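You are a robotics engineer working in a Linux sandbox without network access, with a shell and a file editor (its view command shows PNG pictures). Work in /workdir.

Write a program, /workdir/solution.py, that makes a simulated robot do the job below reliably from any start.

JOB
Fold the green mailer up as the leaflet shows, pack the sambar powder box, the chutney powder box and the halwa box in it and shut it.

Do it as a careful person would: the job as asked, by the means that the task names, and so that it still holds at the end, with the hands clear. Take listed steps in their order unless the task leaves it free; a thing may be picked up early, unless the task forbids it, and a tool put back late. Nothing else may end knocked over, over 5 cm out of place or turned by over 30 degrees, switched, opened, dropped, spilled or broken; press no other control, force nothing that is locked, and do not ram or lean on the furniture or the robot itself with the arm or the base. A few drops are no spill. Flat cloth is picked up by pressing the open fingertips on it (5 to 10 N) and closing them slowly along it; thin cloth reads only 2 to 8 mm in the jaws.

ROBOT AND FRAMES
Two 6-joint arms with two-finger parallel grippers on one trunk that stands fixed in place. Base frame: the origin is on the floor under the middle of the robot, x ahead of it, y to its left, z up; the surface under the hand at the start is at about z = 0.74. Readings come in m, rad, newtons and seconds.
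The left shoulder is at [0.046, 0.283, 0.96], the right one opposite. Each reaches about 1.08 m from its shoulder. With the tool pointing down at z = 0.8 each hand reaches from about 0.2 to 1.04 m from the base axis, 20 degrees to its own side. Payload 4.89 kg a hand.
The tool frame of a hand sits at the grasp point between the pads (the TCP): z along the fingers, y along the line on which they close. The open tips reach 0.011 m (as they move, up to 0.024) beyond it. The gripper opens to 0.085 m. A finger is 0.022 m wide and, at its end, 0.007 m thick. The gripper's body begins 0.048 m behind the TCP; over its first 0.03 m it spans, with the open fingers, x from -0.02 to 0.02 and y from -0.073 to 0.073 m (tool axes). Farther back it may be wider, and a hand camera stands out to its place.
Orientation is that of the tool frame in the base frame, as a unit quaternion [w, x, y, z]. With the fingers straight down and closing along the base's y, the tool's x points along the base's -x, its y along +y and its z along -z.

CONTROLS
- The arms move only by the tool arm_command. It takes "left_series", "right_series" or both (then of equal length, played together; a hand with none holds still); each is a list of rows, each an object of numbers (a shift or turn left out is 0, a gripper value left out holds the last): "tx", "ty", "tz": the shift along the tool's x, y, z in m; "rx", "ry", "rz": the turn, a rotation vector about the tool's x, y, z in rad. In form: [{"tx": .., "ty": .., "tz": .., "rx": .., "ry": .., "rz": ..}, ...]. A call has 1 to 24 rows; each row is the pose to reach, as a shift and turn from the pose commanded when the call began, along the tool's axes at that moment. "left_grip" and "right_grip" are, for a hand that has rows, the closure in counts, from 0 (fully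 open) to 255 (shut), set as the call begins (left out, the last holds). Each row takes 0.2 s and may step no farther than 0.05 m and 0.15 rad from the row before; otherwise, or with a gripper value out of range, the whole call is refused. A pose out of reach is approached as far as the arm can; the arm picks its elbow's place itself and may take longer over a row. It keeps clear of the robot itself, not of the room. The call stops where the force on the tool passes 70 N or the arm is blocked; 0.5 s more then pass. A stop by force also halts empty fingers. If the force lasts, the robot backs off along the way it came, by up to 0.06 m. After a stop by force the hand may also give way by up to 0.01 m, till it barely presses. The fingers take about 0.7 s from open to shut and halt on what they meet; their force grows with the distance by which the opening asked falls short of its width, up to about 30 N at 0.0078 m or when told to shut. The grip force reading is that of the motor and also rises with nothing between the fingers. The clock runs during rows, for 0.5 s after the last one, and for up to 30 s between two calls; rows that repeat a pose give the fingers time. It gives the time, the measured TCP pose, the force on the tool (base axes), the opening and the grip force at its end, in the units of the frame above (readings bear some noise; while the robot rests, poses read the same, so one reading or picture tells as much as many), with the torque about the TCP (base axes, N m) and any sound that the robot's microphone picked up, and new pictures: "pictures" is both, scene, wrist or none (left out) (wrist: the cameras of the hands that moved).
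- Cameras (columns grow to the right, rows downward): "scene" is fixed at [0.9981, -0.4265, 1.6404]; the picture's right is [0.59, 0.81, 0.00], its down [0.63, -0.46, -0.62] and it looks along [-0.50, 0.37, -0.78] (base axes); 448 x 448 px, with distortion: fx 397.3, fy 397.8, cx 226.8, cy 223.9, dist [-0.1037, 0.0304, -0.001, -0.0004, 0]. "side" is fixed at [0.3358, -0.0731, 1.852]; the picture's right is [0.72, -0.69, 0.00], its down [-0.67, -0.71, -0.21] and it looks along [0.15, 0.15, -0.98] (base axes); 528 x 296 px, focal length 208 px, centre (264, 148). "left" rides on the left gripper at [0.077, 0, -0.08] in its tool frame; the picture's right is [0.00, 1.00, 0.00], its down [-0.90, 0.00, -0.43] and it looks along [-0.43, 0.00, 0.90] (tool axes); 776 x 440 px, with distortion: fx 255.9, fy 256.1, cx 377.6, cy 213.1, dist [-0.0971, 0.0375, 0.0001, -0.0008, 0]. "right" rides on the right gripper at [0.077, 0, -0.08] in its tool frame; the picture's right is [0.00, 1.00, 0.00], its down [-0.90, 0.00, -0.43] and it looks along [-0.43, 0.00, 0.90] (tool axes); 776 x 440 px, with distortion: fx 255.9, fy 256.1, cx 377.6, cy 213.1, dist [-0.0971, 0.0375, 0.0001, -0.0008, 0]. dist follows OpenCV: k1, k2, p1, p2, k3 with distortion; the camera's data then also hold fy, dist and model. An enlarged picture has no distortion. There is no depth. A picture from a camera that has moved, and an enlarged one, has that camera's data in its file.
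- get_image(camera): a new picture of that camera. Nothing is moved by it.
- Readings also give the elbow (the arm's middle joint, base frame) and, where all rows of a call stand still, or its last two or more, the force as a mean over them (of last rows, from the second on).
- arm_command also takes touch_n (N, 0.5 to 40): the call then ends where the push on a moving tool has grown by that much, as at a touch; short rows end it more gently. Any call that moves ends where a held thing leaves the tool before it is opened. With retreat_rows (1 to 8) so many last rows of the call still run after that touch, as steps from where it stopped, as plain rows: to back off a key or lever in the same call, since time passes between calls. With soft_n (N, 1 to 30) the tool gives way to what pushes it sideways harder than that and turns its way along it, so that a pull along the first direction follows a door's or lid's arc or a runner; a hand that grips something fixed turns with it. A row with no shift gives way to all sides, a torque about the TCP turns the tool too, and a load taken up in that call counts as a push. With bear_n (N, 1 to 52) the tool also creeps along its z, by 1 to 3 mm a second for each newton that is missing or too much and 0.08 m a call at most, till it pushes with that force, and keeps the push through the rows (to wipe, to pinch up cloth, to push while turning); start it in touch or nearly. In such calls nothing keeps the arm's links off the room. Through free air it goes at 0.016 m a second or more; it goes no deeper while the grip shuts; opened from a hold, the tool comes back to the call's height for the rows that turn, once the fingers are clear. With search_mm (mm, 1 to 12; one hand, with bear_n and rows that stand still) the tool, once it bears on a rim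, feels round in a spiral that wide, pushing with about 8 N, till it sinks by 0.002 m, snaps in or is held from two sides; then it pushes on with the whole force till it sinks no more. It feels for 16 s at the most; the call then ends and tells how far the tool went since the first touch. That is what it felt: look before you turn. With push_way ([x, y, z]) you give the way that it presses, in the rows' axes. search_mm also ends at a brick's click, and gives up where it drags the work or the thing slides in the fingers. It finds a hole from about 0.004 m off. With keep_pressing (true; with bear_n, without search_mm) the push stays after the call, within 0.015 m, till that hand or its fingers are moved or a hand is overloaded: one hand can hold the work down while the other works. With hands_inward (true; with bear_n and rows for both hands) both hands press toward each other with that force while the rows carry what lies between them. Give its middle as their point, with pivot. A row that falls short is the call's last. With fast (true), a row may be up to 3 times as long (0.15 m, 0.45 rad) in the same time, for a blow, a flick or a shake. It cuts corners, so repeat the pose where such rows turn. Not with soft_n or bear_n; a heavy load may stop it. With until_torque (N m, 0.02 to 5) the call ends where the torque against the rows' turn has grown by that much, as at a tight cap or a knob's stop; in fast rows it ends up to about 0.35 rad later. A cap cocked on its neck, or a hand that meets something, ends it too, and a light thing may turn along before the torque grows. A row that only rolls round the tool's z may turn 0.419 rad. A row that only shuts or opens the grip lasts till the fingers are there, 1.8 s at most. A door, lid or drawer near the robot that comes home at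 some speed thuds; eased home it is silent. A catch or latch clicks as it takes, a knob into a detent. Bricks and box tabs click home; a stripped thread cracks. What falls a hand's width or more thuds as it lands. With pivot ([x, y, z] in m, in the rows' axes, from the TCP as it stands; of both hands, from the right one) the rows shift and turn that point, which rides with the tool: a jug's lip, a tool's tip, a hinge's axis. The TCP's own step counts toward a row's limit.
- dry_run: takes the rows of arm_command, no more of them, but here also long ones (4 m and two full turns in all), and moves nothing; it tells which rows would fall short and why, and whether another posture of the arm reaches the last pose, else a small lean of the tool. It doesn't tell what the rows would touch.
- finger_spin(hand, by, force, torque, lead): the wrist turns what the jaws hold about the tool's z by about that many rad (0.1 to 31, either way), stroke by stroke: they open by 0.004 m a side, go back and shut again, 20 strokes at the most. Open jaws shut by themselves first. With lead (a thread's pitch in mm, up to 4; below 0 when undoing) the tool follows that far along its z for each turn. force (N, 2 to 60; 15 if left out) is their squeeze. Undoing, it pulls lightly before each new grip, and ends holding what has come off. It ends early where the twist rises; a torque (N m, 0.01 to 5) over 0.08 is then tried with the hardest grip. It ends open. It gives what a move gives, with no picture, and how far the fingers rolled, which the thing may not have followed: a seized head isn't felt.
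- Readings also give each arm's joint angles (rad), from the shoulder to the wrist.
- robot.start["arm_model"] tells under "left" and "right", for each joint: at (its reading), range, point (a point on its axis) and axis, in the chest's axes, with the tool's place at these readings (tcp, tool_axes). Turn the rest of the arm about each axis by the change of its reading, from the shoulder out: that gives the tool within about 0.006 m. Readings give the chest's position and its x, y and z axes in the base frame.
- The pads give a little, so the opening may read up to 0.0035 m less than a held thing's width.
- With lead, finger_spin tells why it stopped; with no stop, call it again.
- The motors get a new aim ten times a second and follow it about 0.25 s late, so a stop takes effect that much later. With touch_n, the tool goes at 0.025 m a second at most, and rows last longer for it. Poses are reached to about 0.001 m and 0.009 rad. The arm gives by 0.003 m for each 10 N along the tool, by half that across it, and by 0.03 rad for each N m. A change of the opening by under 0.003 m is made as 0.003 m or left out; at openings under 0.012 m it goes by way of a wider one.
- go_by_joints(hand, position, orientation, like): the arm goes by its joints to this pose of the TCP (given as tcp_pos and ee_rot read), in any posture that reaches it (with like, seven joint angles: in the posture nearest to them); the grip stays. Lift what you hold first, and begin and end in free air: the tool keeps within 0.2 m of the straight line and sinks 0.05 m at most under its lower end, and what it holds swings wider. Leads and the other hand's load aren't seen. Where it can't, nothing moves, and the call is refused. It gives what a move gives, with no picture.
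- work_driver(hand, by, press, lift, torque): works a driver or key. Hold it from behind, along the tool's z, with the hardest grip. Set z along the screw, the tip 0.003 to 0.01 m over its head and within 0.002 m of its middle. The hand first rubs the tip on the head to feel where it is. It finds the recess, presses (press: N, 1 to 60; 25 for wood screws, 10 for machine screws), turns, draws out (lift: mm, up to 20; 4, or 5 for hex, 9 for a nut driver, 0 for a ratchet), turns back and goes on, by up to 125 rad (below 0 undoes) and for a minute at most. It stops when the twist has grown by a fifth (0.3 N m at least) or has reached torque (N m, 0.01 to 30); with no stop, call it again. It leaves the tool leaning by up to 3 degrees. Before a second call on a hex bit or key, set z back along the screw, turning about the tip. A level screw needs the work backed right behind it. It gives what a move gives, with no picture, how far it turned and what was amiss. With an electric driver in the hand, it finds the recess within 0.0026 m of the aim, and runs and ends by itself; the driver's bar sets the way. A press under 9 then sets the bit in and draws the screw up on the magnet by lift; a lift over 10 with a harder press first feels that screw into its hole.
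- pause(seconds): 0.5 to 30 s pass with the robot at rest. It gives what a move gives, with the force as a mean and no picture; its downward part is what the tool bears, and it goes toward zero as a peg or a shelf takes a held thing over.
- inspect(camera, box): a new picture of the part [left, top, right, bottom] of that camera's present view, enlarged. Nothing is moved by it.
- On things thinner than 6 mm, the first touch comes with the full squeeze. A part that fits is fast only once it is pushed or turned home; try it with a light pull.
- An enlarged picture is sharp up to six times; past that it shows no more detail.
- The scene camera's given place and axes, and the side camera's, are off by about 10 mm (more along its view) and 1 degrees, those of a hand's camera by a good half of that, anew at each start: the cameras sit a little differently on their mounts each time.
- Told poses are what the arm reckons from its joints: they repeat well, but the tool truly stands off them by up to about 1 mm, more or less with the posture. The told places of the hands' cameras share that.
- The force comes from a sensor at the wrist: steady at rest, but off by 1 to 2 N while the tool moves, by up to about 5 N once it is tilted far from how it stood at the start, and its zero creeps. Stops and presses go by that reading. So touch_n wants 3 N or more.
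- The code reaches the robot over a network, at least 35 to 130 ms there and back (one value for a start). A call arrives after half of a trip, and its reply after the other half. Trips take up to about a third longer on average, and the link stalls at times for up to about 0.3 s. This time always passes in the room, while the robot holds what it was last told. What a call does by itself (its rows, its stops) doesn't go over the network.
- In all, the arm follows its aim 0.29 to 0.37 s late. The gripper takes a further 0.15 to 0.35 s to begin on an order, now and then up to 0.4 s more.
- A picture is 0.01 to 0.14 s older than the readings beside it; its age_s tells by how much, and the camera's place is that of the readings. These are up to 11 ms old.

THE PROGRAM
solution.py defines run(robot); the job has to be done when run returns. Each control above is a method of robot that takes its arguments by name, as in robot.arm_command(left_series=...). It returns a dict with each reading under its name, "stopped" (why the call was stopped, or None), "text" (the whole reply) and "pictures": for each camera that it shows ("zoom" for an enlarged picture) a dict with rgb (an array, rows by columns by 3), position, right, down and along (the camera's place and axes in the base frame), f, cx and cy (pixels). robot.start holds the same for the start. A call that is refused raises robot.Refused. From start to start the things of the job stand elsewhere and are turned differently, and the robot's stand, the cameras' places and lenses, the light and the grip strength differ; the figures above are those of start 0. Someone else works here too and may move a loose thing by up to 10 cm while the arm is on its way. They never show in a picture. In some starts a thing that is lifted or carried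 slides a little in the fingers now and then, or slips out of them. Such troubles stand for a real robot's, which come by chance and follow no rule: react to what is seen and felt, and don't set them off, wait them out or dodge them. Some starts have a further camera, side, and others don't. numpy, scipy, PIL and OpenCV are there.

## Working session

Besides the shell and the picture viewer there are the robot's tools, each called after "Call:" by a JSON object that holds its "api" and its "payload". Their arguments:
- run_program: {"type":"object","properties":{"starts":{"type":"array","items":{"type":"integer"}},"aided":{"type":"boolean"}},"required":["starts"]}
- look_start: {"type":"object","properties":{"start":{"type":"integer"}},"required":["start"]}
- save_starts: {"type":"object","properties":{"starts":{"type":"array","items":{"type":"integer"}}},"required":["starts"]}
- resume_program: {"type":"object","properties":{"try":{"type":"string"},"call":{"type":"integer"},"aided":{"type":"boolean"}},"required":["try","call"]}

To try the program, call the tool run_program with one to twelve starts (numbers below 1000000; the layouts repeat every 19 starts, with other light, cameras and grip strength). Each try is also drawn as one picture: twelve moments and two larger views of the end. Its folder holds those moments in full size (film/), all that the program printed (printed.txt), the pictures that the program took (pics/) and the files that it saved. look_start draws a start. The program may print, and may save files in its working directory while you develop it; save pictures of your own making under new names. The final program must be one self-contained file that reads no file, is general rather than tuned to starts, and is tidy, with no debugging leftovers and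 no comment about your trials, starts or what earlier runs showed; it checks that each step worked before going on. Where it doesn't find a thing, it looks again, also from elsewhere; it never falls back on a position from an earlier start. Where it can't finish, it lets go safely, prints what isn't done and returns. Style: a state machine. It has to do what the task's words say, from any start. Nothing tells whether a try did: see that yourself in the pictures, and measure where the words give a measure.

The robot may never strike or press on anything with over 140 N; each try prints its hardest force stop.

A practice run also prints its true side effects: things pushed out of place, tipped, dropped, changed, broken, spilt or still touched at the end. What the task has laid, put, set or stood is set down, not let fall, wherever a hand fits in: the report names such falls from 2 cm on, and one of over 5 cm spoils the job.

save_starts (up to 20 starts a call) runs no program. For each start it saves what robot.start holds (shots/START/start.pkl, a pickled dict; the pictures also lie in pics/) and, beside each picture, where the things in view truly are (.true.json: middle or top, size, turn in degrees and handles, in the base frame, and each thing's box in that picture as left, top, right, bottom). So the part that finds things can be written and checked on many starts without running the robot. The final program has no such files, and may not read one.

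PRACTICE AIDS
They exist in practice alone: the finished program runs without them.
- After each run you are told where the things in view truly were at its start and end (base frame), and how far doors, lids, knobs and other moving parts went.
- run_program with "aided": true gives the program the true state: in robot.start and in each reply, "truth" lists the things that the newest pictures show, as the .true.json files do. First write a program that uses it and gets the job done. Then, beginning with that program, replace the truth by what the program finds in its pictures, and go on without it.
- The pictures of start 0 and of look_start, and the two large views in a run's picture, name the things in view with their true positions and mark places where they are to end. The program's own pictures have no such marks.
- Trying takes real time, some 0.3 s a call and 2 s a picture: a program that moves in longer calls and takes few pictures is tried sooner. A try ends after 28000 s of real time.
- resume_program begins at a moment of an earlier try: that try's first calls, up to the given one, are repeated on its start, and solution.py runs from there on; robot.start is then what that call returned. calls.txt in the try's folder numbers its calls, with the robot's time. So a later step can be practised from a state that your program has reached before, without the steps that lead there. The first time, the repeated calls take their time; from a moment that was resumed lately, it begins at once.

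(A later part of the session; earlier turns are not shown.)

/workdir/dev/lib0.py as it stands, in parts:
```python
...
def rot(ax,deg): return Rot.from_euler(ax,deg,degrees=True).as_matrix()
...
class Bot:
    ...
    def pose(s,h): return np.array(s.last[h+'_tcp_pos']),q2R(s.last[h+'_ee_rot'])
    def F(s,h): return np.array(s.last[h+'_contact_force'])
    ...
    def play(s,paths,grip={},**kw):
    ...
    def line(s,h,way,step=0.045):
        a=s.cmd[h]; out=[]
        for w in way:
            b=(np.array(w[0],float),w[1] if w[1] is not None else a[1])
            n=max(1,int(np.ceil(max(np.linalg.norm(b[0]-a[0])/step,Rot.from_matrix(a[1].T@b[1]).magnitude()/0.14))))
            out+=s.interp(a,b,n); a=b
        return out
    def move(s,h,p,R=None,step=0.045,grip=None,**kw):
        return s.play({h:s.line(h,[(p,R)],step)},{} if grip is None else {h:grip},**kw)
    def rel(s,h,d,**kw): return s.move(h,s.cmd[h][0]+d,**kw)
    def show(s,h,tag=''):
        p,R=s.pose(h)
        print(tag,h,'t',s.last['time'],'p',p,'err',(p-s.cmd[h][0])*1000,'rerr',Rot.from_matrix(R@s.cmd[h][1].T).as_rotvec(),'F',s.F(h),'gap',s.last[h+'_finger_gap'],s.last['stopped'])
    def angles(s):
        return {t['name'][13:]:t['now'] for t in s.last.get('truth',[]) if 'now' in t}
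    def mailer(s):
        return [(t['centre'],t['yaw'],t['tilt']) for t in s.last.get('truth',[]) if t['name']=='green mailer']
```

```bash
cd /workdir/runs/004_start9; grep -E "^ (left|right) t|^\{|dict_keys" printed.txt | cut -c1-220 | head -24; ls pics; python3 -c "
from PIL import Image
import glob
ims=[Image.open(f) for f in sorted(glob.glob('pics/*zoom.png'))]
m=Image.new('RGB',(500*3,443))
for k,i in enumerate(ims): m.paste(i.crop((138,0,638,443)),(500*k,0))
m.save('/tmp/a.png')"
```

```text
 left t 2.5 p [0.4991 0.0995 0.9496] err [-0.9 -0.5 -0.4] rerr [-0.002 -0.002  0.002] F [-0.4 -0.2  0.1] gap 0.0 None
dict_keys(['stopped', 'text', 'time', 'left_tcp_pos', 'left_ee_rot', 'left_contact_force', 'left_ft_torque', 'left_finger_gap', 'left_grip_force', 'left_joint angles', 'left_elbow', 'right_tcp_pos', 'right_ee_rot', 'righ
 right t 6.2 p [ 0.4997 -0.121   0.9301] err [-0.3 -1.   0.1] rerr [-0.0037  0.002  -0.0002] F [ 1.3  0.1 -1.1] gap 0.0851 None
 left t 9.4 p [0.5001 0.0993 0.9501] err [ 0.1 -0.7  0.1] rerr [ 0.0014 -0.0014  0.    ] F [-1.2  0.2 -0.1] gap 0.0 None
 left t 11.4 p [0.5001 0.0993 0.9501] err [ 0.1 -0.7  0.1] rerr [ 0.0014 -0.0014 -0.0014] F [-1.1  0.1 -0.1] gap 0.0851 None
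 left t 12.4 p [0.5001 0.0993 0.9501] err [ 0.1 -0.7  0.1] rerr [ 0.0014 -0.0014 -0.0014] F [-0.6  0.1  0. ] gap 0.0851 None
 left t 14.4 p [0.5001 0.0993 0.9501] err [ 0.1 -0.7  0.1] rerr [ 0.0014 -0.0014 -0.0014] F [-1.2  0.2  0. ] gap 0.0 None
 right t 18.1 p [ 0.5001 -0.3006  0.9505] err [ 0.1 -0.6  0.5] rerr [ 0.002 -0.     0.   ] F [0.1 0.3 0.2] gap 0.0 None
 left t 19.9 p [ 0.5503 -0.0003  0.7804] err [ 0.3 -0.3  0.4] rerr [ 0.0028 -0.     -0.0014] F [-0.7 -0.1  0.6] gap 0.0 None
 left t 21.4 p [ 0.5502 -0.0002  0.7669] err [0. 0. 0.] rerr [0. 0. 0.] F [-0.5 -0.4  2. ] gap 0.0 stopped in row 1 (left hand): the force on the tool changed by as much as was asked; the commanded pose now lies on the r
 left t 22.5 p [ 0.5502 -0.0002  0.7669] err [0. 0. 0.] rerr [0. 0. 0.] F [-0.3 -0.3  1.1] gap 0.0 None
 left t 23.4 p [ 0.5502 -0.0002  0.7669] err [0. 0. 1.] rerr [0. 0. 0.] F [-0.8 -0.1  3.1] gap 0.0 None
 left t 24.3 p [ 0.5502 -0.0002  0.7668] err [0.  0.  1.9] rerr [0. 0. 0.] F [-1.2  0.6  5.6] gap 0.0 None
 left t 25.3 p [ 0.5502 -0.0002  0.7668] err [0.  0.  0.9] rerr [0. 0. 0.] F [-0.7  0.   3.5] gap 0.0 None
 left t 26.2 p [ 0.5502 -0.0002  0.7669] err [0. 0. 0.] rerr [0. 0. 0.] F [-0.2 -0.5  1.1] gap 0.0 None
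 left t 27.1 p [ 0.55   -0.0002  0.7678] err [-0.2  0.  -0.1] rerr [0. 0. 0.] F [-0.4  0.2  0. ] gap 0.0 None
 left t 28.1 p [ 0.5501 -0.      0.7692] err [-0.1  0.2  0.3] rerr [0. 0. 0.] F [-0.8 -0.3 -0.5] gap 0.0 None
 left t 29.0 p [ 0.55   -0.      0.7888] err [-0.2  0.2 -0.1] rerr [0. 0. 0.] F [0.5 0.6 0. ] gap 0.0 None
{'front wall': 0.0, 'right outer wall': 0.0, 'back wall': -0.0, 'right front ear': 0.0, 'right wall top': -0.0, 'right back ear': 0.0, 'left outer wall': 0.0, 'left front ear': 0.0, 'right inner wall': -0.0, 'left back e
 left t 30.9 p [0.4492 0.2    0.7797] err [-0.8  0.  -0.3] rerr [-0.0014 -0.0014 -0.    ] F [-0.1  0.2 -0.2] gap 0.0 None
 left t 32.5 p [0.4495 0.1999 0.7639] err [0. 0. 0.] rerr [0. 0. 0.] F [-0.2 -0.4  1.6] gap 0.0 stopped in row 1 (left hand): the force on the tool changed by as much as was asked; the commanded pose now lies on the row'
 left t 33.6 p [0.4494 0.1999 0.764 ] err [-0.1  0.   0.1] rerr [0. 0. 0.] F [-0.5  0.   1.1] gap 0.0 None
 left t 34.5 p [0.4494 0.1999 0.7639] err [-0.1  0.   1. ] rerr [-0.0028  0.     -0.    ] F [-1.   0.2  3.7] gap 0.0 None
 left t 35.5 p [0.4494 0.1999 0.7639] err [-0.1  0.   2. ] rerr [-0.0028  0.     -0.    ] F [-1.5  0.3  6.4] gap 0.0 None
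000_left.json
000_left.png
000_right.json
000_right.png
000_scene.json
000_scene.png
000_side.json
000_side.png
004_zoom.json
004_zoom.png
006_zoom.json
006_zoom.png
010_zoom.json
010_zoom.png
```

View /tmp/a.png

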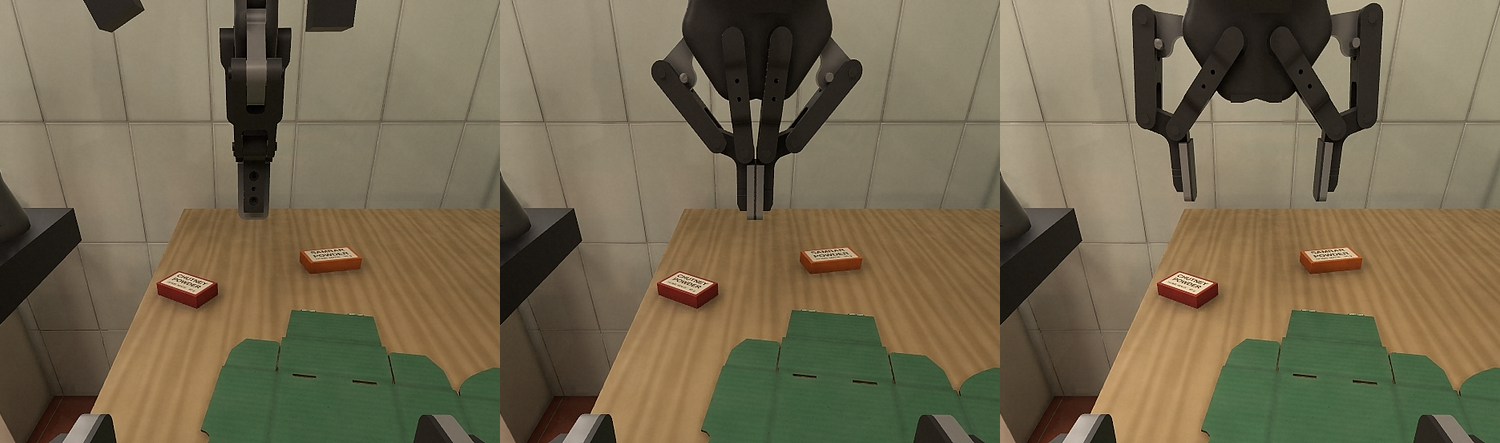

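```bash
cd /workdir; cat >> dev/lib0.py <<'EOF'
def truth_frame(s):
    T={t['name']:t for t in s['truth']}
    m=T['green mailer']; c=np.array(m['centre']); a0=np.radians(m['yaw'])
    loc={'front wall':(0,-91.8),'back wall':(0,92),'left inner wall':(-209.2,0),'right inner wall':(209.2,0),'lid':(0,182.3),'tuck flap':(0,269.1),
         'left outer wall':(-140,0),'right outer wall':(140,0),'left front ear':(-132,-90.8),'right front ear':(132,-90.8),'left back ear':(-132,90.7),'right back ear':(132,90.7)}
    A=[(0,0)];B=[c[:2]]
    for n,l in loc.items():
        t=T.get('green mailer '+n)
        if t and abs(t['centre'][2]-0.7415)<0.0011: A.append(np.array(l)/1000); B.append(t['centre'][:2])
    A=np.array(A,float);B=np.array(B)
    if len(A)<3: return np.r_[c[:2],0.74],rot('z',m['yaw'])
    a=A-A.mean(0);bb=B-B.mean(0)
    th=np.arctan2((a[:,0]*bb[:,1]-a[:,1]*bb[:,0]).sum(),(a*bb).sum())
    R=rot('z',np.degrees(th))
    return np.r_[B.mean(0)-R[:2,:2]@A.mean(0),0.74],R
def tool(z,x):
    z=np.array(z,float); z/=np.linalg.norm(z); x=np.array(x,float); x=x-z*(x@z); x/=np.linalg.norm(x)
    return np.stack([x,np.cross(z,x),z],1)
def sd(a): return np.sin(np.radians(a))
def cd(a): return np.cos(np.radians(a))
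EOF
cat > solution.py <<'EOF'
import sys; sys.path.insert(0,'/workdir/dev')
from lib0 import *
def run(robot):
    b=Bot(robot); t0=time.time()
    o,M=truth_frame(robot.start)
    def P(p,R,off=(0,0,24)):
        R=M@R; return o+M@np.array(p)/1000-R@np.array(off)/1000,R
    RL=tool([sd(25),0,-cd(25)],[-1,0,0])
    b.move('left',*P([-60,10,60],RL),grip=255)
    b.move('left',*P([-60,10,3],RL,(11,0,24)),touch_n=4); b.show('left')
    b.rel('left',[0,0,-0.006]); b.show('left')
    RR=tool([0,0,-1],[0,-1,0])
    b.move('right',*P([60,-128,60],RR,(-11,0,24)),grip=255); b.show('right')
    def fold(amax,frm=0):
        pts=[]
        for a in np.arange(frm,amax+0.1,5):
            r=61 if a<45 else max(45,61-(a-45)*0.8)
            if a<=90: 
                if a<45: p=[60,-60.4-r*cd(a),0.4+r*sd(a)]
                else: p=[60,-60.4-r*cd(a)-1.5*sd(a),1.5+r*sd(a)-1.5*cd(a)]
            else:
                p=[60,-60.4-63*cd(a)-1.5*sd(a),45*sd(a)]
            pts.append(P(p,RR,(-11,0,24)))
        for k in range(0,len(pts),3):
            b.play({'right':b.line('right',pts[k:k+3])}); print(b.F('right'),b.F('left'),b.angles().get('front wall'),b.mailer())
    b.move('right',*P([60,-128,0.4],RR,(-11,0,24))); b.show('right')
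    for y in (-124,-123,-122,-121):
        b.move('right',*P([60,y,0.4],RR,(-11,0,24))); b.show('right'); print(b.angles().get('front wall'))
    fold(40)
    robot.inspect(camera='scene',box=[100,150,350,400])
    b.rel('right',M@[0,-0.04,0]); print('rel',b.angles())
    b.last=robot.pause(seconds=3); print('rel',b.angles())
    b.move('right',*P([60,-135,3],RR,(-11,0,24)));
    b.move('right',*P([60,-121,3],RR,(-11,0,24))); print(b.angles().get('front wall'))
    fold(90,5)
    robot.inspect(camera='scene',box=[100,150,350,400])
    b.rel('right',M@[0,-0.07,0]); print('rel',b.angles())
    b.last=robot.pause(seconds=3); print('rel',b.angles())
    b.move('right',*P([60,-135,20],RR,(-11,0,24)));
    fold(130,30)
    robot.inspect(camera='scene',box=[100,150,350,400])
    b.rel('right',M@[0,-0.1,0]); print('rel',b.angles())
    b.last=robot.pause(seconds=3); print('rel',b.angles())
    b.last=robot.pause(seconds=10); print('rel',b.angles())
    print(time.time()-t0)
EOF
```

```text
(no output)
```

Call:
{"api": "run_program", "payload": {"starts": [9], "aided": true}}

```text
start 9: the program ran to its end; ended at 63 s after 38 calls; force stops 0; side effects: parcel is still touched; picture: runs/005_start9/film.png
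truly, at the start (base frame, m): green mailer middle [0.572, 0.027, 0.741], turned -99.0 degrees; sambar powder box middle [0.634, 0.425, 0.75], turned 13.0 degrees; green mailer inside top [0.576, 0.027, 0.743], turned -99.0 degrees; chutney powder box middle [0.406, 0.319, 0.75], turned -33.0 degrees; halwa box middle [0.499, -0.309, 0.75], turned -58.0 degrees; green mailer right outer wall middle [0.55, -0.111, 0.741], turned to -0.0 degrees (shut 90.0, open 0.0); green mailer left inner wall middle [0.605, 0.234, 0.741], turned to 0.0 degrees (shut 90.0, open 0.0); green mailer right wall top middle [0.545, -0.145, 0.741], turned to 0.0 degrees (shut 90.0, open 0.0); green mailer right inner wall middle [0.539, -0.179, 0.741], turned to 0.0 degrees (shut 90.0, open 0.0); green mailer right front ear middle [0.462, -0.089, 0.741], turned to -0.0 degrees (shut 90.0, open 0.0); green mailer right back ear middle [0.641, -0.117, 0.741], turned to 0.0 degrees (shut 90.0, open 0.0); green mailer left wall top middle [0.6, 0.2, 0.741], turned to 0.0 degrees (shut 90.0, open 0.0); green mailer front wall middle [0.482, 0.042, 0.741], turned to 0.0 degrees (shut 90.0, open 0.0); green mailer back wall middle [0.663, 0.013, 0.741], turned to -0.0 degrees (shut 90.0, open 0.0); green mailer left outer wall middle [0.594, 0.165, 0.741], turned to -0.0 degrees (shut 90.0, open 0.0); green mailer left front ear middle [0.503, 0.172, 0.741], turned to -0.0 degrees (shut 90.0, open 0.0)
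truly, at the end (base frame, m): green mailer middle [0.573, 0.027, 0.741], turned -99.0 degrees; sambar powder box middle [0.634, 0.425, 0.75], turned 13.0 degrees; green mailer inside top [0.577, 0.026, 0.743], turned -99.0 degrees; chutney powder box middle [0.406, 0.319, 0.75], turned -33.0 degrees; halwa box middle [0.499, -0.309, 0.75], turned -58.0 degrees; green mailer left outer wall middle [0.595, 0.165, 0.741], turned to 0.0 degrees (shut 90.0, open 0.0); green mailer front wall middle [0.483, 0.041, 0.742], turned to 1.2 degrees (shut 90.0, open 0.0); green mailer right front ear middle [0.464, -0.09, 0.742], turned to -0.0 degrees (shut 90.0, open 0.0); green mailer back wall middle [0.665, 0.013, 0.741], turned to 0.0 degrees (shut 90.0, open 0.0); green mailer left back ear middle [0.683, 0.144, 0.742], turned to 0.0 degrees (shut 90.0, open 0.0); green mailer left wall top middle [0.6, 0.2, 0.742], turned to -0.0 degrees (shut 90.0, open 0.0); green mailer left front ear middle [0.504, 0.171, 0.742], turned to 0.0 degrees (shut 90.0, open 0.0); green mailer left inner wall middle [0.605, 0.234, 0.742], turned to -0.0 degrees (shut 90.0, open 0.0); green mailer right outer wall middle [0.552, -0.111, 0.741], turned to 0.0 degrees (shut 90.0, open 0.0); green mailer lid middle [0.754, -0.001, 0.742], turned to -0.0 degrees (shut 90.0, open 0.0); green mailer left lid wing middle [0.773, 0.118, 0.741], turned to 0.0 degrees (shut 90.0, open 0.0)
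truly, parts that move: green mailer right outer wall turns from 90 (shut) to 0 (open) degrees: -0 at the start, -0 to -0 on the way, 0 at the end; green mailer left inner wall turns from 90 (shut) to 0 (open) degrees: 0 at the start, 0 to 0 on the way, -0 at the end; green mailer right wall top turns from 90 (shut) to 0 (open) degrees: 0 at the start, 0 to 0 on the way, -0 at the end; green mailer right inner wall turns from 90 (shut) to 0 (open) degrees: 0 at the start, 0 to 0 on the way, -0 at the end; green mailer right front ear turns from 90 (shut) to 0 (open) degrees: -0 at the start, -0 to -0 on the way, -0 at the end; green mailer right back ear turns from 90 (shut) to 0 (open) degrees: 0 at the start, 0 to 0 on the way, 0 at the end; green mailer left wall top turns from 90 (shut) to 0 (open) degrees: 0 at the start, 0 to 0 on the way, -0 at the end; green mailer front wall turns from 90 (shut) to 0 (open) degrees: 0 at the start, 0 to 1.3 on the way, 1.2 at the end
d': 0.0, 'left lid wing': 0.0, 'right outer wall': 0.0}
rel {'left outer wall': 0.0, 'back wall': 0.0, 'front wall': 1.2, 'left back ear': 0.0, 'right front ear': -0.0, 'left wall top': -0.0, 'left front ear': 0.0, 'left inner wall': -0.0, 'lid': 0.0, 'left lid wing': 0.0, 'right outer wall': 0.0}
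0.9
[-0.2  0.1 -0.2] [-0.8  0.1 14.4] 1.3 [([0.573, 0.027, 0.741], -99.0, 0)]
[-0.1  0.  -0.1] [-0.7  0.  14.4] 1.3 [([0.573, 0.027, 0.741], -99.0, 0)]
[ 0.   0.1 -0.5] [-0.7  0.3 14.5] 1.3 [([0.573, 0.027, 0.741], -99.0, 0)]
[-0.1  0.2  0.3] [-0.5 -0.3 14. ] 1.3 [([0.573, 0.027, 0.741], -99.0, 0)]
[-0.5  0.5  0.2] [-0.6  0.1 14.6] 1.3 [([0.573, 0.027, 0.741], -99.0, 0)]
[-0.6  0.4 -0.2] [-0.6 -0.1 14.5] 1.3 [([0.573, 0.027, 0.741], -99.0, 0)]
rel {'left outer wall': 0.0, 'front wall': 1.3, 'back wall': 0.0, 'left back ear': 0.0, 'right front ear': -0.0, 'left wall top': -0.0, 'left front ear': 0.0, 'left inner wall': -0.0, 'right outer wall': 0.0, 'lid': -0.0, 'left lid wing': 0.0}
rel {'left outer wall': 0.0, 'front wall': 1.3, 'back wall': 0.0, 'left back ear': 0.0, 'right front ear': -0.0, 'left wall top': -0.0, 'left front ear': 0.0, 'left inner wall': -0.0, 'right outer wall': 0.0, 'lid': -0.0, 'left lid wing': 0.0}
[ 0.   0.3 -0.1] [-0.6  0.  14.3] 1.3 [([0.573, 0.027, 0.741], -99.0, 0)]
[-0.1  0.2 -0.1] [-0.5 -0.2 14.6] 1.3 [([0.573, 0.027, 0.741], -99.0, 0)]
[-0.2  0.3 -0.1] [-0.7 -0.2 14.4] 1.3 [([0.573, 0.027, 0.741], -99.0, 0)]
[0.  0.4 0.1] [-0.4 -0.3 14.3] 1.3 [([0.573, 0.027, 0.741], -99.0, 0)]
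[ 0.   0.1 -0.2] [-0.8  0.1 14.4] 1.2 [([0.573, 0.027, 0.741], -99.0, 0)]
[-0.2  0.1  0.3] [-0.5 -0.1 14.5] 1.2 [([0.573, 0.027, 0.741], -99.0, 0)]
[-0.2  0.2  0.2] [-0.7 -0.3 14.3] 1.2 [([0.573, 0.027, 0.741], -99.0, 0)]
rel {'left outer wall': 0.0, 'front wall': 1.2, 'right front ear': -0.0, 'back wall': 0.0, 'left back ear': 0.0, 'left wall top': -0.0, 'left front ear': 0.0, 'left inner wall': -0.0, 'right outer wall': 0.0, 'lid': -0.0, 'left lid wing': 0.0}
rel {'left outer wall': 0.0, 'front wall': 1.2, 'right front ear': -0.0, 'back wall': 0.0, 'left back ear': 0.0, 'left wall top': -0.0, 'left front ear': 0.0, 'left inner wall': -0.0, 'right outer wall': 0.0, 'lid': -0.0, 'left lid wing': 0.0}
rel {'left outer wall': 0.0, 'front wall': 1.2, 'right front ear': -0.0, 'back wall': 0.0, 'left back ear': 0.0, 'left wall top': -0.0, 'left front ear': 0.0, 'left inner wall': -0.0, 'right outer wall': 0.0, 'lid': -0.0, 'left lid wing': 0.0}
88.17543578147888
```

```bash
cd /workdir/runs/005_start9; cut -c1-200 printed.txt | head -18; ls pics;  python3 -c "
from PIL import Image
import glob
ims=[Image.open(f) for f in sorted(glob.glob('pics/*zoom.png'))]
m=Image.new('RGB',(448*3,448))
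for k,i in enumerate(ims): m.paste(i,(448*k,0))
m.save('/tmp/a.png')"
```

```text
 left t 6.2 p [0.5915 0.085  0.7695] err [ 0.0433 -0.168   0.0998] rerr [-0.0013 -0.0004 -0.0017] F [ 1.  -0.3  1.3] gap 0.0 None
 left t 7.1 p [0.5915 0.085  0.769 ] err [ 0.0433 -0.168   5.5998] rerr [-0.0059 -0.0012 -0.0001] F [-2.5  0.2 14.8] gap 0.0 None
 right t 9.2 p [ 0.4246 -0.0102  0.8244] err [-0.8324 -0.0863  0.4   ] rerr [-0.0018  0.0022 -0.0024] F [0.2 0.2 0. ] gap 0.0 None
 right t 10.4 p [ 0.4248 -0.0103  0.7645] err [-0.6324 -0.1863  0.1   ] rerr [ 0.0002  0.002  -0.0024] F [0.1 0.2 0.3] gap 0.0 None
 right t 11.3 p [ 0.4288 -0.0112  0.7646] err [-0.5828 -0.4581  0.2   ] rerr [ 0.0002  0.002  -0.0024] F [-0.4  0.   0. ] gap 0.0 None
0.0
 right t 12.2 p [ 0.4299 -0.0119  0.7648] err [-0.4704 -1.0011  0.4   ] rerr [ 0.0002  0.002  -0.0024] F [-0.7  0.1  0.1] gap 0.0 None
0.0
 right t 13.2 p [ 0.4303 -0.0122  0.7649] err [-1.0579 -1.144   0.5   ] rerr [ 0.0003  0.004  -0.0024] F [-2.2  0.9 -0.3] gap 0.0 None
0.0
 right t 14.1 p [ 0.4304 -0.0119  0.7646] err [-1.9455 -0.687   0.2   ] rerr [ 0.0003  0.004  -0.0024] F [-3.5  0.   1.2] gap 0.0 None
0.0
[ 0.1  0.2 -0.6] [-1.2  0.3 14.4] 1.2 [([0.573, 0.027, 0.741], -99.0, 0)]
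[ 0.1  0.4 -0.3] [-1.1  0.1 14.5] 1.2 [([0.573, 0.027, 0.741], -99.0, 0)]
[ 0.  -0.4 -0.2] [-0.9 -0.1 14.3] 1.2 [([0.573, 0.027, 0.741], -99.0, 0)]
rel {'left outer wall': 0.0, 'back wall': 0.0, 'front wall': 1.2, 'left back ear': 0.0, 'right front ear': -0.0, 'left wall top': -0.0, 'left front ear': 0.0, 'left inner wall': -0.0, 'lid': 0.0, 'lef
rel {'left outer wall': 0.0, 'back wall': 0.0, 'front wall': 1.2, 'left back ear': 0.0, 'right front ear': -0.0, 'left wall top': -0.0, 'left front ear': 0.0, 'left inner wall': -0.0, 'lid': 0.0, 'lef
0.9
000_left.json
000_left.png
000_right.json
000_right.png
000_scene.json
000_scene.png
000_side.json
000_side.png
016_zoom.json
016_zoom.png
029_zoom.json
029_zoom.png
043_zoom.json
043_zoom.png
```

View /tmp/a.png

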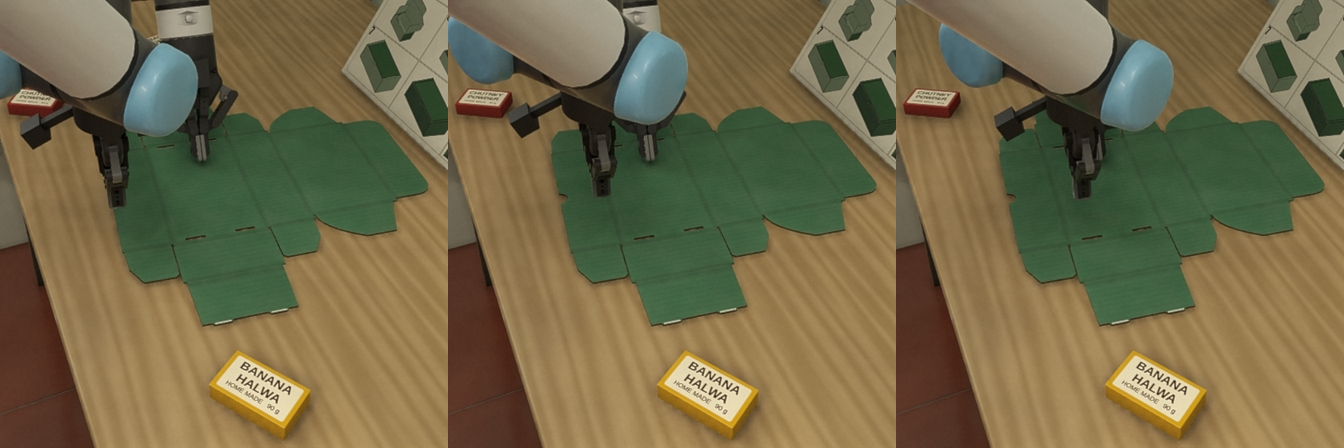

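```bash
cd /workdir; cat > solution.py <<'EOF'
import sys; sys.path.insert(0,'/workdir/dev')
from lib0 import *
def run(robot):
    b=Bot(robot); t0=time.time()
    o,M=truth_frame(robot.start)
    def P(p,R,off=(0,0,24)):
        R=M@R; return o+M@np.array(p)/1000-R@np.array(off)/1000,R
    def log(tag=''):
        p,R=b.pose('right'); q=M.T@(p+R@[-0.011,0,0.024]-o)*1000
        print(tag,'tip',q.round(1),'F',(M.T@b.F('right')).round(1),'L',(M.T@b.F('left')).round(1),b.angles().get('front wall'),b.mailer(),b.last['stopped'] or '')
    RL=tool([sd(25),0,-cd(25)],[-1,0,0])
    b.move('left',*P([-50,10,60],RL),grip=255)
    b.move('left',*P([-50,10,3],RL,(11,0,24)),touch_n=4)
    b.rel('left',[0,0,-0.011]); b.show('left')
    RR=tool([0,0,-1],[0,-1,0])
    def go(y,z,x=50): b.move('right',*P([x,y,z],RR,(-11,0,24))); log((y,z))
    b.move('right',*P([50,-128,60],RR,(-11,0,24)),grip=255)
    go(-128,0.2)
    for y in (-122,-120,-118,-116): go(y,0.2)
    for z in (1,2,3,4,6,8,12,16,20): go(-60.4-np.sqrt(56**2-z*z),z)
    robot.inspect(camera='scene',box=[100,150,350,400])
    for y,z in ((-105,25),(-95,30),(-85,35)): go(y,z)
    go(-130,35)
    b.last=robot.pause(seconds=3); log()
    print(time.time()-t0)
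EOF
```

```text
(no output)
```

Call:
{"api": "run_program", "payload": {"starts": [9], "aided": true}}

```text
start 9: the program ran to its end; ended at 30 s after 24 calls; force stops 0; side effects: parcel is still touched; picture: runs/006_start9/film.png
truly, at the start (base frame, m): green mailer middle [0.572, 0.027, 0.741], turned -99.0 degrees; sambar powder box middle [0.634, 0.425, 0.75], turned 13.0 degrees; green mailer inside top [0.576, 0.027, 0.743], turned -99.0 degrees; chutney powder box middle [0.406, 0.319, 0.75], turned -33.0 degrees; halwa box middle [0.499, -0.309, 0.75], turned -58.0 degrees; green mailer right outer wall middle [0.55, -0.111, 0.741], turned to -0.0 degrees (shut 90.0, open 0.0); green mailer left inner wall middle [0.605, 0.234, 0.741], turned to 0.0 degrees (shut 90.0, open 0.0); green mailer right wall top middle [0.545, -0.145, 0.741], turned to 0.0 degrees (shut 90.0, open 0.0); green mailer right inner wall middle [0.539, -0.179, 0.741], turned to 0.0 degrees (shut 90.0, open 0.0); green mailer right front ear middle [0.462, -0.089, 0.741], turned to -0.0 degrees (shut 90.0, open 0.0); green mailer right back ear middle [0.641, -0.117, 0.741], turned to 0.0 degrees (shut 90.0, open 0.0); green mailer left wall top middle [0.6, 0.2, 0.741], turned to 0.0 degrees (shut 90.0, open 0.0); green mailer front wall middle [0.482, 0.042, 0.741], turned to 0.0 degrees (shut 90.0, open 0.0); green mailer back wall middle [0.663, 0.013, 0.741], turned to -0.0 degrees (shut 90.0, open 0.0); green mailer left outer wall middle [0.594, 0.165, 0.741], turned to -0.0 degrees (shut 90.0, open 0.0); green mailer left front ear middle [0.503, 0.172, 0.741], turned to -0.0 degrees (shut 90.0, open 0.0)
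truly, at the end (base frame, m): green mailer middle [0.576, 0.027, 0.741], turned -98.0 degrees; sambar powder box middle [0.634, 0.425, 0.75], turned 13.0 degrees; green mailer inside top [0.58, 0.027, 0.743], turned -98.0 degrees; chutney powder box middle [0.406, 0.319, 0.75], turned -33.0 degrees; halwa box middle [0.499, -0.309, 0.75], turned -58.0 degrees; green mailer front wall middle [0.485, 0.04, 0.741], turned to 0.0 degrees (shut 90.0, open 0.0); green mailer left outer wall middle [0.595, 0.166, 0.742], turned to 0.1 degrees (shut 90.0, open 0.0); green mailer back wall middle [0.667, 0.015, 0.741], turned to 0.0 degrees (shut 90.0, open 0.0); green mailer right front ear middle [0.468, -0.091, 0.742], turned to 0.0 degrees (shut 90.0, open 0.0); green mailer left back ear middle [0.684, 0.146, 0.742], turned to 0.0 degrees (shut 90.0, open 0.0); green mailer left wall top middle [0.6, 0.2, 0.742], turned to -0.0 degrees (shut 90.0, open 0.0); green mailer left front ear middle [0.504, 0.17, 0.742], turned to 0.0 degrees (shut 90.0, open 0.0); green mailer left inner wall middle [0.604, 0.234, 0.742], turned to -0.0 degrees (shut 90.0, open 0.0); green mailer lid middle [0.757, 0.002, 0.742], turned to -0.0 degrees (shut 90.0, open 0.0); green mailer right outer wall middle [0.557, -0.112, 0.742], turned to 0.0 degrees (shut 90.0, open 0.0); green mailer left lid wing middle [0.774, 0.122, 0.741], turned to 0.0 degrees (shut 90.0, open 0.0)
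truly, parts that move: green mailer right outer wall turns from 90 (shut) to 0 (open) degrees: -0 at the start, -0 to -0 on the way, 0 at the end; green mailer left inner wall turns from 90 (shut) to 0 (open) degrees: 0 at the start, 0 to 0 on the way, -0 at the end; green mailer right wall top turns from 90 (shut) to 0 (open) degrees: 0 at the start, 0 to 0 on the way, -0 at the end; green mailer right inner wall turns from 90 (shut) to 0 (open) degrees: 0 at the start, 0 to 0 on the way, 0 at the end; green mailer right front ear turns from 90 (shut) to 0 (open) degrees: -0 at the start, -0 to -0 on the way, 0 at the end; green mailer right back ear turns from 90 (shut) to 0 (open) degrees: 0 at the start, 0 to 0 on the way, 0 at the end; green mailer left wall top turns from 90 (shut) to 0 (open) degrees: 0 at the start, 0 to 0 on the way, -0 at the end; green mailer front wall turns from 90 (shut) to 0 (open) degrees: 0 at the start, 0 to 6 on the way, 0 at the end
0011] F [-6.1  0.7 25.7] gap 0.0 None
(-128, 0.2) tip [  51.  -128.7    0.5] F [0.  0.  0.4] L [-0.  -6.2 25. ] 0.0 [([0.572, 0.027, 0.741], -99.0, 0)] 
(-122, 0.2) tip [  50.8 -123.2    0.4] F [-0.1 -1.2 -0.1] L [-0.1 -5.8 24.3] 0.0 [([0.572, 0.027, 0.741], -99.0, 0)] 
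(-120, 0.2) tip [  51.  -122.2    0.3] F [ 1.1 -5.   1.2] L [-0.6 -4.  24.4] 0.0 [([0.573, 0.027, 0.741], -99.0, 0)] 
(-118, 0.2) tip [  51.2 -120.9    0.7] F [ 0.7 -4.5  0.7] L [-1.  -2.2 24. ] 0.0 [([0.574, 0.027, 0.741], -98.0, 0)] 
(-116, 0.2) tip [  51.4 -119.4    0.2] F [ 2.8 -7.9  2.5] L [-1.6 -0.5 23.6] 0.0 [([0.575, 0.027, 0.741], -98.0, 0)] 
(np.float64(-116.39107071667767), 1) tip [  51.6 -118.8    0.7] F [ 0.8 -4.6  0.1] L [-1.7 -0.4 23.6] 0.4 [([0.576, 0.027, 0.741], -98.0, 0)] 
(np.float64(-116.36427431853289), 2) tip [  51.6 -118.8    1.2] F [ 0.4 -5.3  0. ] L [-1.5 -0.2 23.5] 0.9 [([0.576, 0.027, 0.741], -98.0, 0)] 
(np.float64(-116.31958512006327), 3) tip [  51.8 -118.4    2.6] F [ 0.5 -5.1 -1. ] L [-1.6 -0.2 23.8] 2.1 [([0.576, 0.027, 0.741], -98.0, 0)] 
(np.float64(-116.25696017507576), 4) tip [  51.9 -118.3    2.6] F [ 0.7 -5.2 -0.9] L [-1.3  0.1 23.5] 2.2 [([0.576, 0.027, 0.741], -98.0, 0)] 
(np.float64(-116.07764362830022), 6) tip [  51.7 -118.4    4.7] F [ 2.8 -5.6 -1.4] L [-1.3 -0.1 23.5] 3.9 [([0.576, 0.027, 0.741], -98.0, 0)] 
(np.float64(-115.82562584220406), 8) tip [  51.8 -118.2    6.8] F [ 0.5 -4.4 -1.9] L [-1.4  0.3 23.5] 6.0 [([0.576, 0.027, 0.741], -98.0, 0)] 
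(np.float64(-115.09917732470937), 12) tip [  50.6 -115.6   12.6] F [ 0.  -0.2  0.1] L [-1.3  0.1 23.6] 0.0 [([0.576, 0.027, 0.741], -98.0, 0)] 
(np.float64(-114.06563145999496), 16) tip [  51.1 -114.9   15.9] F [-0.2 -0.3 -0.1] L [-1.1  0.1 23.2] 0.0 [([0.576, 0.027, 0.741], -98.0, 0)] 
(np.float64(-112.70678732248808), 20) tip [  50.8 -113.1   20.2] F [-0.2 -0.  -0.1] L [-1.   0.3 23.7] 0.0 [([0.576, 0.027, 0.741], -98.0, 0)] 
(-105, 25) tip [  51.  -105.8   25.5] F [-0.3  0.2 -0.1] L [-1.4  0.4 23.1] 0.0 [([0.576, 0.027, 0.741], -98.0, 0)] 
(-95, 30) tip [ 51.1 -95.5  30.4] F [-0.5 -0.3  0. ] L [-1.3  0.3 23.8] 0.0 [([0.576, 0.027, 0.741], -98.0, 0)] 
(-85, 35) tip [ 50.8 -85.6  34.9] F [-0.7 -0.2 -0.1] L [-1.2  0.1 24. ] 0.0 [([0.576, 0.027, 0.741], -98.0, 0)] 
(-130, 35) tip [  51.2 -130.5   35.7] F [ 0.1  0.2 -0.1] L [-1.3  0.4 23.8] 0.0 [([0.576, 0.027, 0.741], -98.0, 0)] 
 tip [  51.2 -130.6   35.6] F [-0.3  0.2 -0.3] L [-1.3  0.4 23.7] 0.0 [([0.576, 0.027, 0.741], -98.0, 0)] 
36.50267243385315
```

```bash
cd /workdir/runs/006_start9; cut -c1-200 printed.txt
```

```text
 left t 7.3 p [0.5897 0.0756 0.7687] err [-0.1862  0.3079 10.2998] rerr [-0.0068  0.0006  0.0011] F [-6.1  0.7 25.7] gap 0.0 None
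(-128, 0.2) tip [  51.  -128.7    0.5] F [0.  0.  0.4] L [-0.  -6.2 25. ] 0.0 [([0.572, 0.027, 0.741], -99.0, 0)] 
(-122, 0.2) tip [  50.8 -123.2    0.4] F [-0.1 -1.2 -0.1] L [-0.1 -5.8 24.3] 0.0 [([0.572, 0.027, 0.741], -99.0, 0)] 
(-120, 0.2) tip [  51.  -122.2    0.3] F [ 1.1 -5.   1.2] L [-0.6 -4.  24.4] 0.0 [([0.573, 0.027, 0.741], -99.0, 0)] 
(-118, 0.2) tip [  51.2 -120.9    0.7] F [ 0.7 -4.5  0.7] L [-1.  -2.2 24. ] 0.0 [([0.574, 0.027, 0.741], -98.0, 0)] 
(-116, 0.2) tip [  51.4 -119.4    0.2] F [ 2.8 -7.9  2.5] L [-1.6 -0.5 23.6] 0.0 [([0.575, 0.027, 0.741], -98.0, 0)] 
(np.float64(-116.39107071667767), 1) tip [  51.6 -118.8    0.7] F [ 0.8 -4.6  0.1] L [-1.7 -0.4 23.6] 0.4 [([0.576, 0.027, 0.741], -98.0, 0)] 
(np.float64(-116.36427431853289), 2) tip [  51.6 -118.8    1.2] F [ 0.4 -5.3  0. ] L [-1.5 -0.2 23.5] 0.9 [([0.576, 0.027, 0.741], -98.0, 0)] 
(np.float64(-116.31958512006327), 3) tip [  51.8 -118.4    2.6] F [ 0.5 -5.1 -1. ] L [-1.6 -0.2 23.8] 2.1 [([0.576, 0.027, 0.741], -98.0, 0)] 
(np.float64(-116.25696017507576), 4) tip [  51.9 -118.3    2.6] F [ 0.7 -5.2 -0.9] L [-1.3  0.1 23.5] 2.2 [([0.576, 0.027, 0.741], -98.0, 0)] 
(np.float64(-116.07764362830022), 6) tip [  51.7 -118.4    4.7] F [ 2.8 -5.6 -1.4] L [-1.3 -0.1 23.5] 3.9 [([0.576, 0.027, 0.741], -98.0, 0)] 
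(np.float64(-115.82562584220406), 8) tip [  51.8 -118.2    6.8] F [ 0.5 -4.4 -1.9] L [-1.4  0.3 23.5] 6.0 [([0.576, 0.027, 0.741], -98.0, 0)] 
(np.float64(-115.09917732470937), 12) tip [  50.6 -115.6   12.6] F [ 0.  -0.2  0.1] L [-1.3  0.1 23.6] 0.0 [([0.576, 0.027, 0.741], -98.0, 0)] 
(np.float64(-114.06563145999496), 16) tip [  51.1 -114.9   15.9] F [-0.2 -0.3 -0.1] L [-1.1  0.1 23.2] 0.0 [([0.576, 0.027, 0.741], -98.0, 0)] 
(np.float64(-112.70678732248808), 20) tip [  50.8 -113.1   20.2] F [-0.2 -0.  -0.1] L [-1.   0.3 23.7] 0.0 [([0.576, 0.027, 0.741], -98.0, 0)] 
(-105, 25) tip [  51.  -105.8   25.5] F [-0.3  0.2 -0.1] L [-1.4  0.4 23.1] 0.0 [([0.576, 0.027, 0.741], -98.0, 0)] 
(-95, 30) tip [ 51.1 -95.5  30.4] F [-0.5 -0.3  0. ] L [-1.3  0.3 23.8] 0.0 [([0.576, 0.027, 0.741], -98.0, 0)] 
(-85, 35) tip [ 50.8 -85.6  34.9] F [-0.7 -0.2 -0.1] L [-1.2  0.1 24. ] 0.0 [([0.576, 0.027, 0.741], -98.0, 0)] 
(-130, 35) tip [  51.2 -130.5   35.7] F [ 0.1  0.2 -0.1] L [-1.3  0.4 23.8] 0.0 [([0.576, 0.027, 0.741], -98.0, 0)] 
 tip [  51.2 -130.6   35.6] F [-0.3  0.2 -0.3] L [-1.3  0.4 23.7] 0.0 [([0.576, 0.027, 0.741], -98.0, 0)] 
36.50267243385315
```

```bash
cd /workdir; cat > solution.py <<'EOF'
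import sys; sys.path.insert(0,'/workdir/dev')
from lib0 import *
def run(robot):
    b=Bot(robot); t0=time.time()
    o,M=truth_frame(robot.start)
    def P(p,R,off=(0,0,24)):
        R=M@R; return o+M@np.array(p)/1000-R@np.array(off)/1000,R
    def log(tag=''):
        p,R=b.pose('right'); q=M.T@(p+R@[-0.011,0,0.024]-o)*1000
        print(np.round(tag,1),'tip',q.round(1),'F',(M.T@b.F('right')).round(1),'L',(M.T@b.F('left')).round(1),b.angles().get('front wall'),b.mailer(),b.last['stopped'] or '')
    RL=tool([0,-sd(25),-cd(25)],[0,1,0])
    b.play({'left':b.line('left',[P([0,40,160],tool([0,0,-1],[-1,0,0])),P([20,40,100],RL),P([20,40,20],RL,(11,0,11))])},{'left':0})
    b.move('left',*P([20,40,1],RL,(11,0,11)),touch_n=4)
    b.rel('left',[0,0,-0.011]); b.show('left')
    RR=tool([0,0,-1],[0,-1,0])
    def go(y,z,x=30): b.move('right',*P([x,y,z],RR,(-11,0,24))); log((y,z))
    b.move('right',*P([30,-128,60],RR,(-11,0,24)),grip=255)
    go(-128,0.0)
    for y in (-120,-116,-113): go(y,0.0)
    for z in (3,6,9,12,16,20): go(-60.4-np.sqrt(52**2-z*z),z)
    robot.inspect(camera='scene',box=[100,150,350,400])
    for y,z in ((-105,23),(-100,25),(-95,28),(-90,30),(-95,28),(-100,25),(-105,22),(-115,20),(-130,20)): go(y,z)
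    b.last=robot.pause(seconds=3); log(0)
    for y,z in ((-120,5),(-105,15),(-90,25),(-80,30),(-70,35),(-62,35),(-70,35),(-80,35),(-90,35),(-100,35),(-120,35)): go(y,z)
    b.last=robot.pause(seconds=3); log(0)
    for y,z in ((-120,10),(-90,25),(-62,35),(-45,35),(-30,35),(-45,35),(-60,35),(-70,35),(-80,35),(-90,35),(-120,35)): go(y,z)
    b.last=robot.pause(seconds=3); log(0)
    b.last=robot.pause(seconds=10); log(0)
    print(time.time()-t0)
EOF
```

```text
(no output)
```

Call:
{"api": "run_program", "payload": {"starts": [9], "aided": true}}

```text
start 9: the program ran to its end; ended at 73 s after 51 calls; force stops 0; side effects: parcel is still touched; picture: runs/007_start9/film.png
truly, at the start (base frame, m): green mailer middle [0.572, 0.027, 0.741], turned -99.0 degrees; sambar powder box middle [0.634, 0.425, 0.75], turned 13.0 degrees; green mailer inside top [0.576, 0.027, 0.743], turned -99.0 degrees; chutney powder box middle [0.406, 0.319, 0.75], turned -33.0 degrees; halwa box middle [0.499, -0.309, 0.75], turned -58.0 degrees; green mailer right outer wall middle [0.55, -0.111, 0.741], turned to -0.0 degrees (shut 90.0, open 0.0); green mailer left inner wall middle [0.605, 0.234, 0.741], turned to 0.0 degrees (shut 90.0, open 0.0); green mailer right wall top middle [0.545, -0.145, 0.741], turned to 0.0 degrees (shut 90.0, open 0.0); green mailer right inner wall middle [0.539, -0.179, 0.741], turned to 0.0 degrees (shut 90.0, open 0.0); green mailer right front ear middle [0.462, -0.089, 0.741], turned to -0.0 degrees (shut 90.0, open 0.0); green mailer right back ear middle [0.641, -0.117, 0.741], turned to 0.0 degrees (shut 90.0, open 0.0); green mailer left wall top middle [0.6, 0.2, 0.741], turned to 0.0 degrees (shut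 90.0, open 0.0); green mailer front wall middle [0.482, 0.042, 0.741], turned to 0.0 degrees (shut 90.0, open 0.0); green mailer back wall middle [0.663, 0.013, 0.741], turned to -0.0 degrees (shut 90.0, open 0.0); green mailer left outer wall middle [0.594, 0.165, 0.741], turned to -0.0 degrees (shut 90.0, open 0.0); green mailer left front ear middle [0.503, 0.172, 0.741], turned to -0.0 degrees (shut 90.0, open 0.0)
truly, at the end (base frame, m): green mailer middle [0.583, 0.025, 0.741], turned -98.0 degrees; sambar powder box middle [0.634, 0.425, 0.75], turned 13.0 degrees; green mailer inside top [0.587, 0.025, 0.743], turned -98.0 degrees; chutney powder box middle [0.406, 0.319, 0.75], turned -33.0 degrees; halwa box middle [0.499, -0.309, 0.75], turned -58.0 degrees; green mailer back wall middle [0.674, 0.012, 0.742], turned to 0.1 degrees (shut 90.0, open 0.0); green mailer front wall middle [0.492, 0.038, 0.743], turned to 3.4 degrees (shut 90.0, open 0.0); green mailer right outer wall middle [0.563, -0.113, 0.742], turned to 0.6 degrees (shut 90.0, open 0.0); green mailer right back ear middle [0.654, -0.118, 0.742], turned to 0.5 degrees (shut 90.0, open 0.0); green mailer right front ear middle [0.474, -0.092, 0.743], turned to 0.0 degrees (shut 90.0, open 0.0); green mailer right wall top middle [0.558, -0.148, 0.742], turned to -0.1 degrees (shut 90.0, open 0.0); green mailer lid middle [0.763, -0.001, 0.742], turned to -0.2 degrees (shut 90.0, open 0.0); green mailer left outer wall middle [0.603, 0.164, 0.742], turned to 0.5 degrees (shut 90.0, open 0.0); green mailer left back ear middle [0.692, 0.143, 0.742], turned to 0.1 degrees (shut 90.0, open 0.0); green mailer left front ear middle [0.512, 0.169, 0.743], turned to 0.1 degrees (shut 90.0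, open 0.0); green mailer right lid wing middle [0.747, -0.12, 0.742], turned to -0.0 degrees (shut 90.0, open 0.0)
truly, parts that move: green mailer right outer wall turns from 90 (shut) to 0 (open) degrees: -0 at the start, -0 to 0.6 on the way, 0.6 at the end; green mailer left inner wall turns from 90 (shut) to 0 (open) degrees: 0 at the start, 0 to 0 on the way, 0 at the end; green mailer right wall top turns from 90 (shut) to 0 (open) degrees: 0 at the start, -0.1 to 0 on the way, -0.1 at the end; green mailer right inner wall turns from 90 (shut) to 0 (open) degrees: 0 at the start, 0 to 0 on the way, -0 at the end; green mailer right front ear turns from 90 (shut) to 0 (open) degrees: -0 at the start, -0 to -0 on the way, 0 at the end; green mailer right back ear turns from 90 (shut) to 0 (open) degrees: 0 at the start, 0 to 0.5 on the way, 0.5 at the end; green mailer left wall top turns from 90 (shut) to 0 (open) degrees: 0 at the start, 0 to 0 on the way, 0 at the end; green mailer front wall turns from 90 (shut) to 0 (open) degrees: 0 at the start, 0 to 19.8 on the way, 3.4 at the end
 tip [ 30.9 -80.8  29.9] F [-0.4 -0.2 -0.1] L [ 1.1  6.2 20.8] 3.3 [([0.584, 0.025, 0.741], -98.0, 0)] 
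[-70  35] tip [ 30.6 -70.5  35.3] F [-0.1 -0.   0.2] L [ 1.1  6.4 20.8] 3.3 [([0.584, 0.025, 0.741], -98.0, 0)] 
[-62  35] tip [ 30.7 -62.8  35.3] F [-0.5 -0.1  0. ] L [ 1.2  5.9 20.7] 3.3 [([0.584, 0.025, 0.741], -98.0, 0)] 
[-70  35] tip [ 30.6 -70.7  34.8] F [-0.3  0.2 -0.1] L [ 1.2  6.2 20.6] 3.3 [([0.584, 0.025, 0.741], -98.0, 0)] 
[-80  35] tip [ 30.8 -80.   34.7] F [-0.8  0.3  0.2] L [ 1.4  6.  20.6] 3.3 [([0.584, 0.025, 0.741], -98.0, 0)] 
[-90  35] tip [ 30.5 -90.2  35.1] F [-0.3  0.2 -0.1] L [ 1.1  5.9 20.4] 3.3 [([0.583, 0.025, 0.741], -98.0, 0)] 
[-100   35] tip [  30.1 -100.2   35.1] F [-0.4  0.2  0.2] L [ 1.1  5.7 20.5] 3.3 [([0.583, 0.025, 0.741], -98.0, 0)] 
[-120   35] tip [  30.6 -120.5   35.5] F [-0.2  0.1  0.1] L [ 1.   5.9 20.3] 3.3 [([0.583, 0.025, 0.741], -98.0, 0)] 
0 tip [  30.6 -120.5   35.4] F [-0.2 -0.1 -0.1] L [ 1.2  5.8 20.9] 3.3 [([0.583, 0.025, 0.741], -98.0, 0)] 
[-120   10] tip [  30.8 -120.7   10.4] F [-0.4 -0.2  0.2] L [ 1.4  5.4 21.1] 3.3 [([0.583, 0.025, 0.741], -98.0, 0)] 
[-90  25] tip [ 30.4 -90.3  25.4] F [-0.2  0.3  0.3] L [ 1.3  5.3 21. ] 3.3 [([0.583, 0.025, 0.741], -98.0, 0)] 
[-62  35] tip [ 31.  -62.5  35.2] F [-0.2 -0.  -0.1] L [ 1.3  5.4 20.8] 3.3 [([0.583, 0.025, 0.741], -98.0, 0)] 
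[-45  35] tip [ 31.  -45.5  35.5] F [-0.2 -0.1  0. ] L [ 1.3  5.  21.2] 3.3 [([0.583, 0.025, 0.741], -98.0, 0)] 
[-30  35] tip [ 30.6 -34.9  35.1] F [-0.3  0.1  0.2] L [ 1.3  5.  20.9] 3.3 [([0.583, 0.025, 0.741], -98.0, 0)] 
[-45  35] tip [ 31.1 -49.9  35.1] F [-0.3  0.4  0.3] L [ 1.4  5.3 20.9] 3.3 [([0.583, 0.025, 0.741], -98.0, 0)] 
[-60  35] tip [ 30.9 -64.9  35.8] F [-0.5  0.   0.2] L [ 1.5  5.1 20.6] 3.3 [([0.583, 0.025, 0.741], -98.0, 0)] 
[-70  35] tip [ 30.8 -75.4  34.8] F [-0.5  0.5  0.2] L [ 1.2  4.7 20.5] 3.3 [([0.583, 0.025, 0.741], -98.0, 0)] 
[-80  35] tip [ 30.6 -85.   35.1] F [-0.3  0.5  0. ] L [ 1.2  5.  20.6] 3.3 [([0.583, 0.025, 0.741], -98.0, 0)] 
[-90  35] tip [ 30.3 -95.3  35.4] F [-0.6  0.2 -0.1] L [ 1.4  4.7 21.1] 3.3 [([0.583, 0.025, 0.741], -98.0, 0)] 
[-120   35] tip [  30.8 -125.3   35.8] F [-0.5  0.4  0. ] L [ 0.8  5.  20.2] 3.4 [([0.583, 0.025, 0.741], -98.0, 0)] 
0 tip [  30.8 -125.4   35.7] F [-0.5  0.4  0.2] L [ 1.   4.6 20.9] 3.4 [([0.583, 0.025, 0.741], -98.0, 0)] 
0 tip [  30.8 -125.4   35.7] F [-0.5  0.4  0.6] L [ 1.2  4.1 21. ] 3.4 [([0.583, 0.025, 0.741], -98.0, 0)] 
81.91195964813232
```

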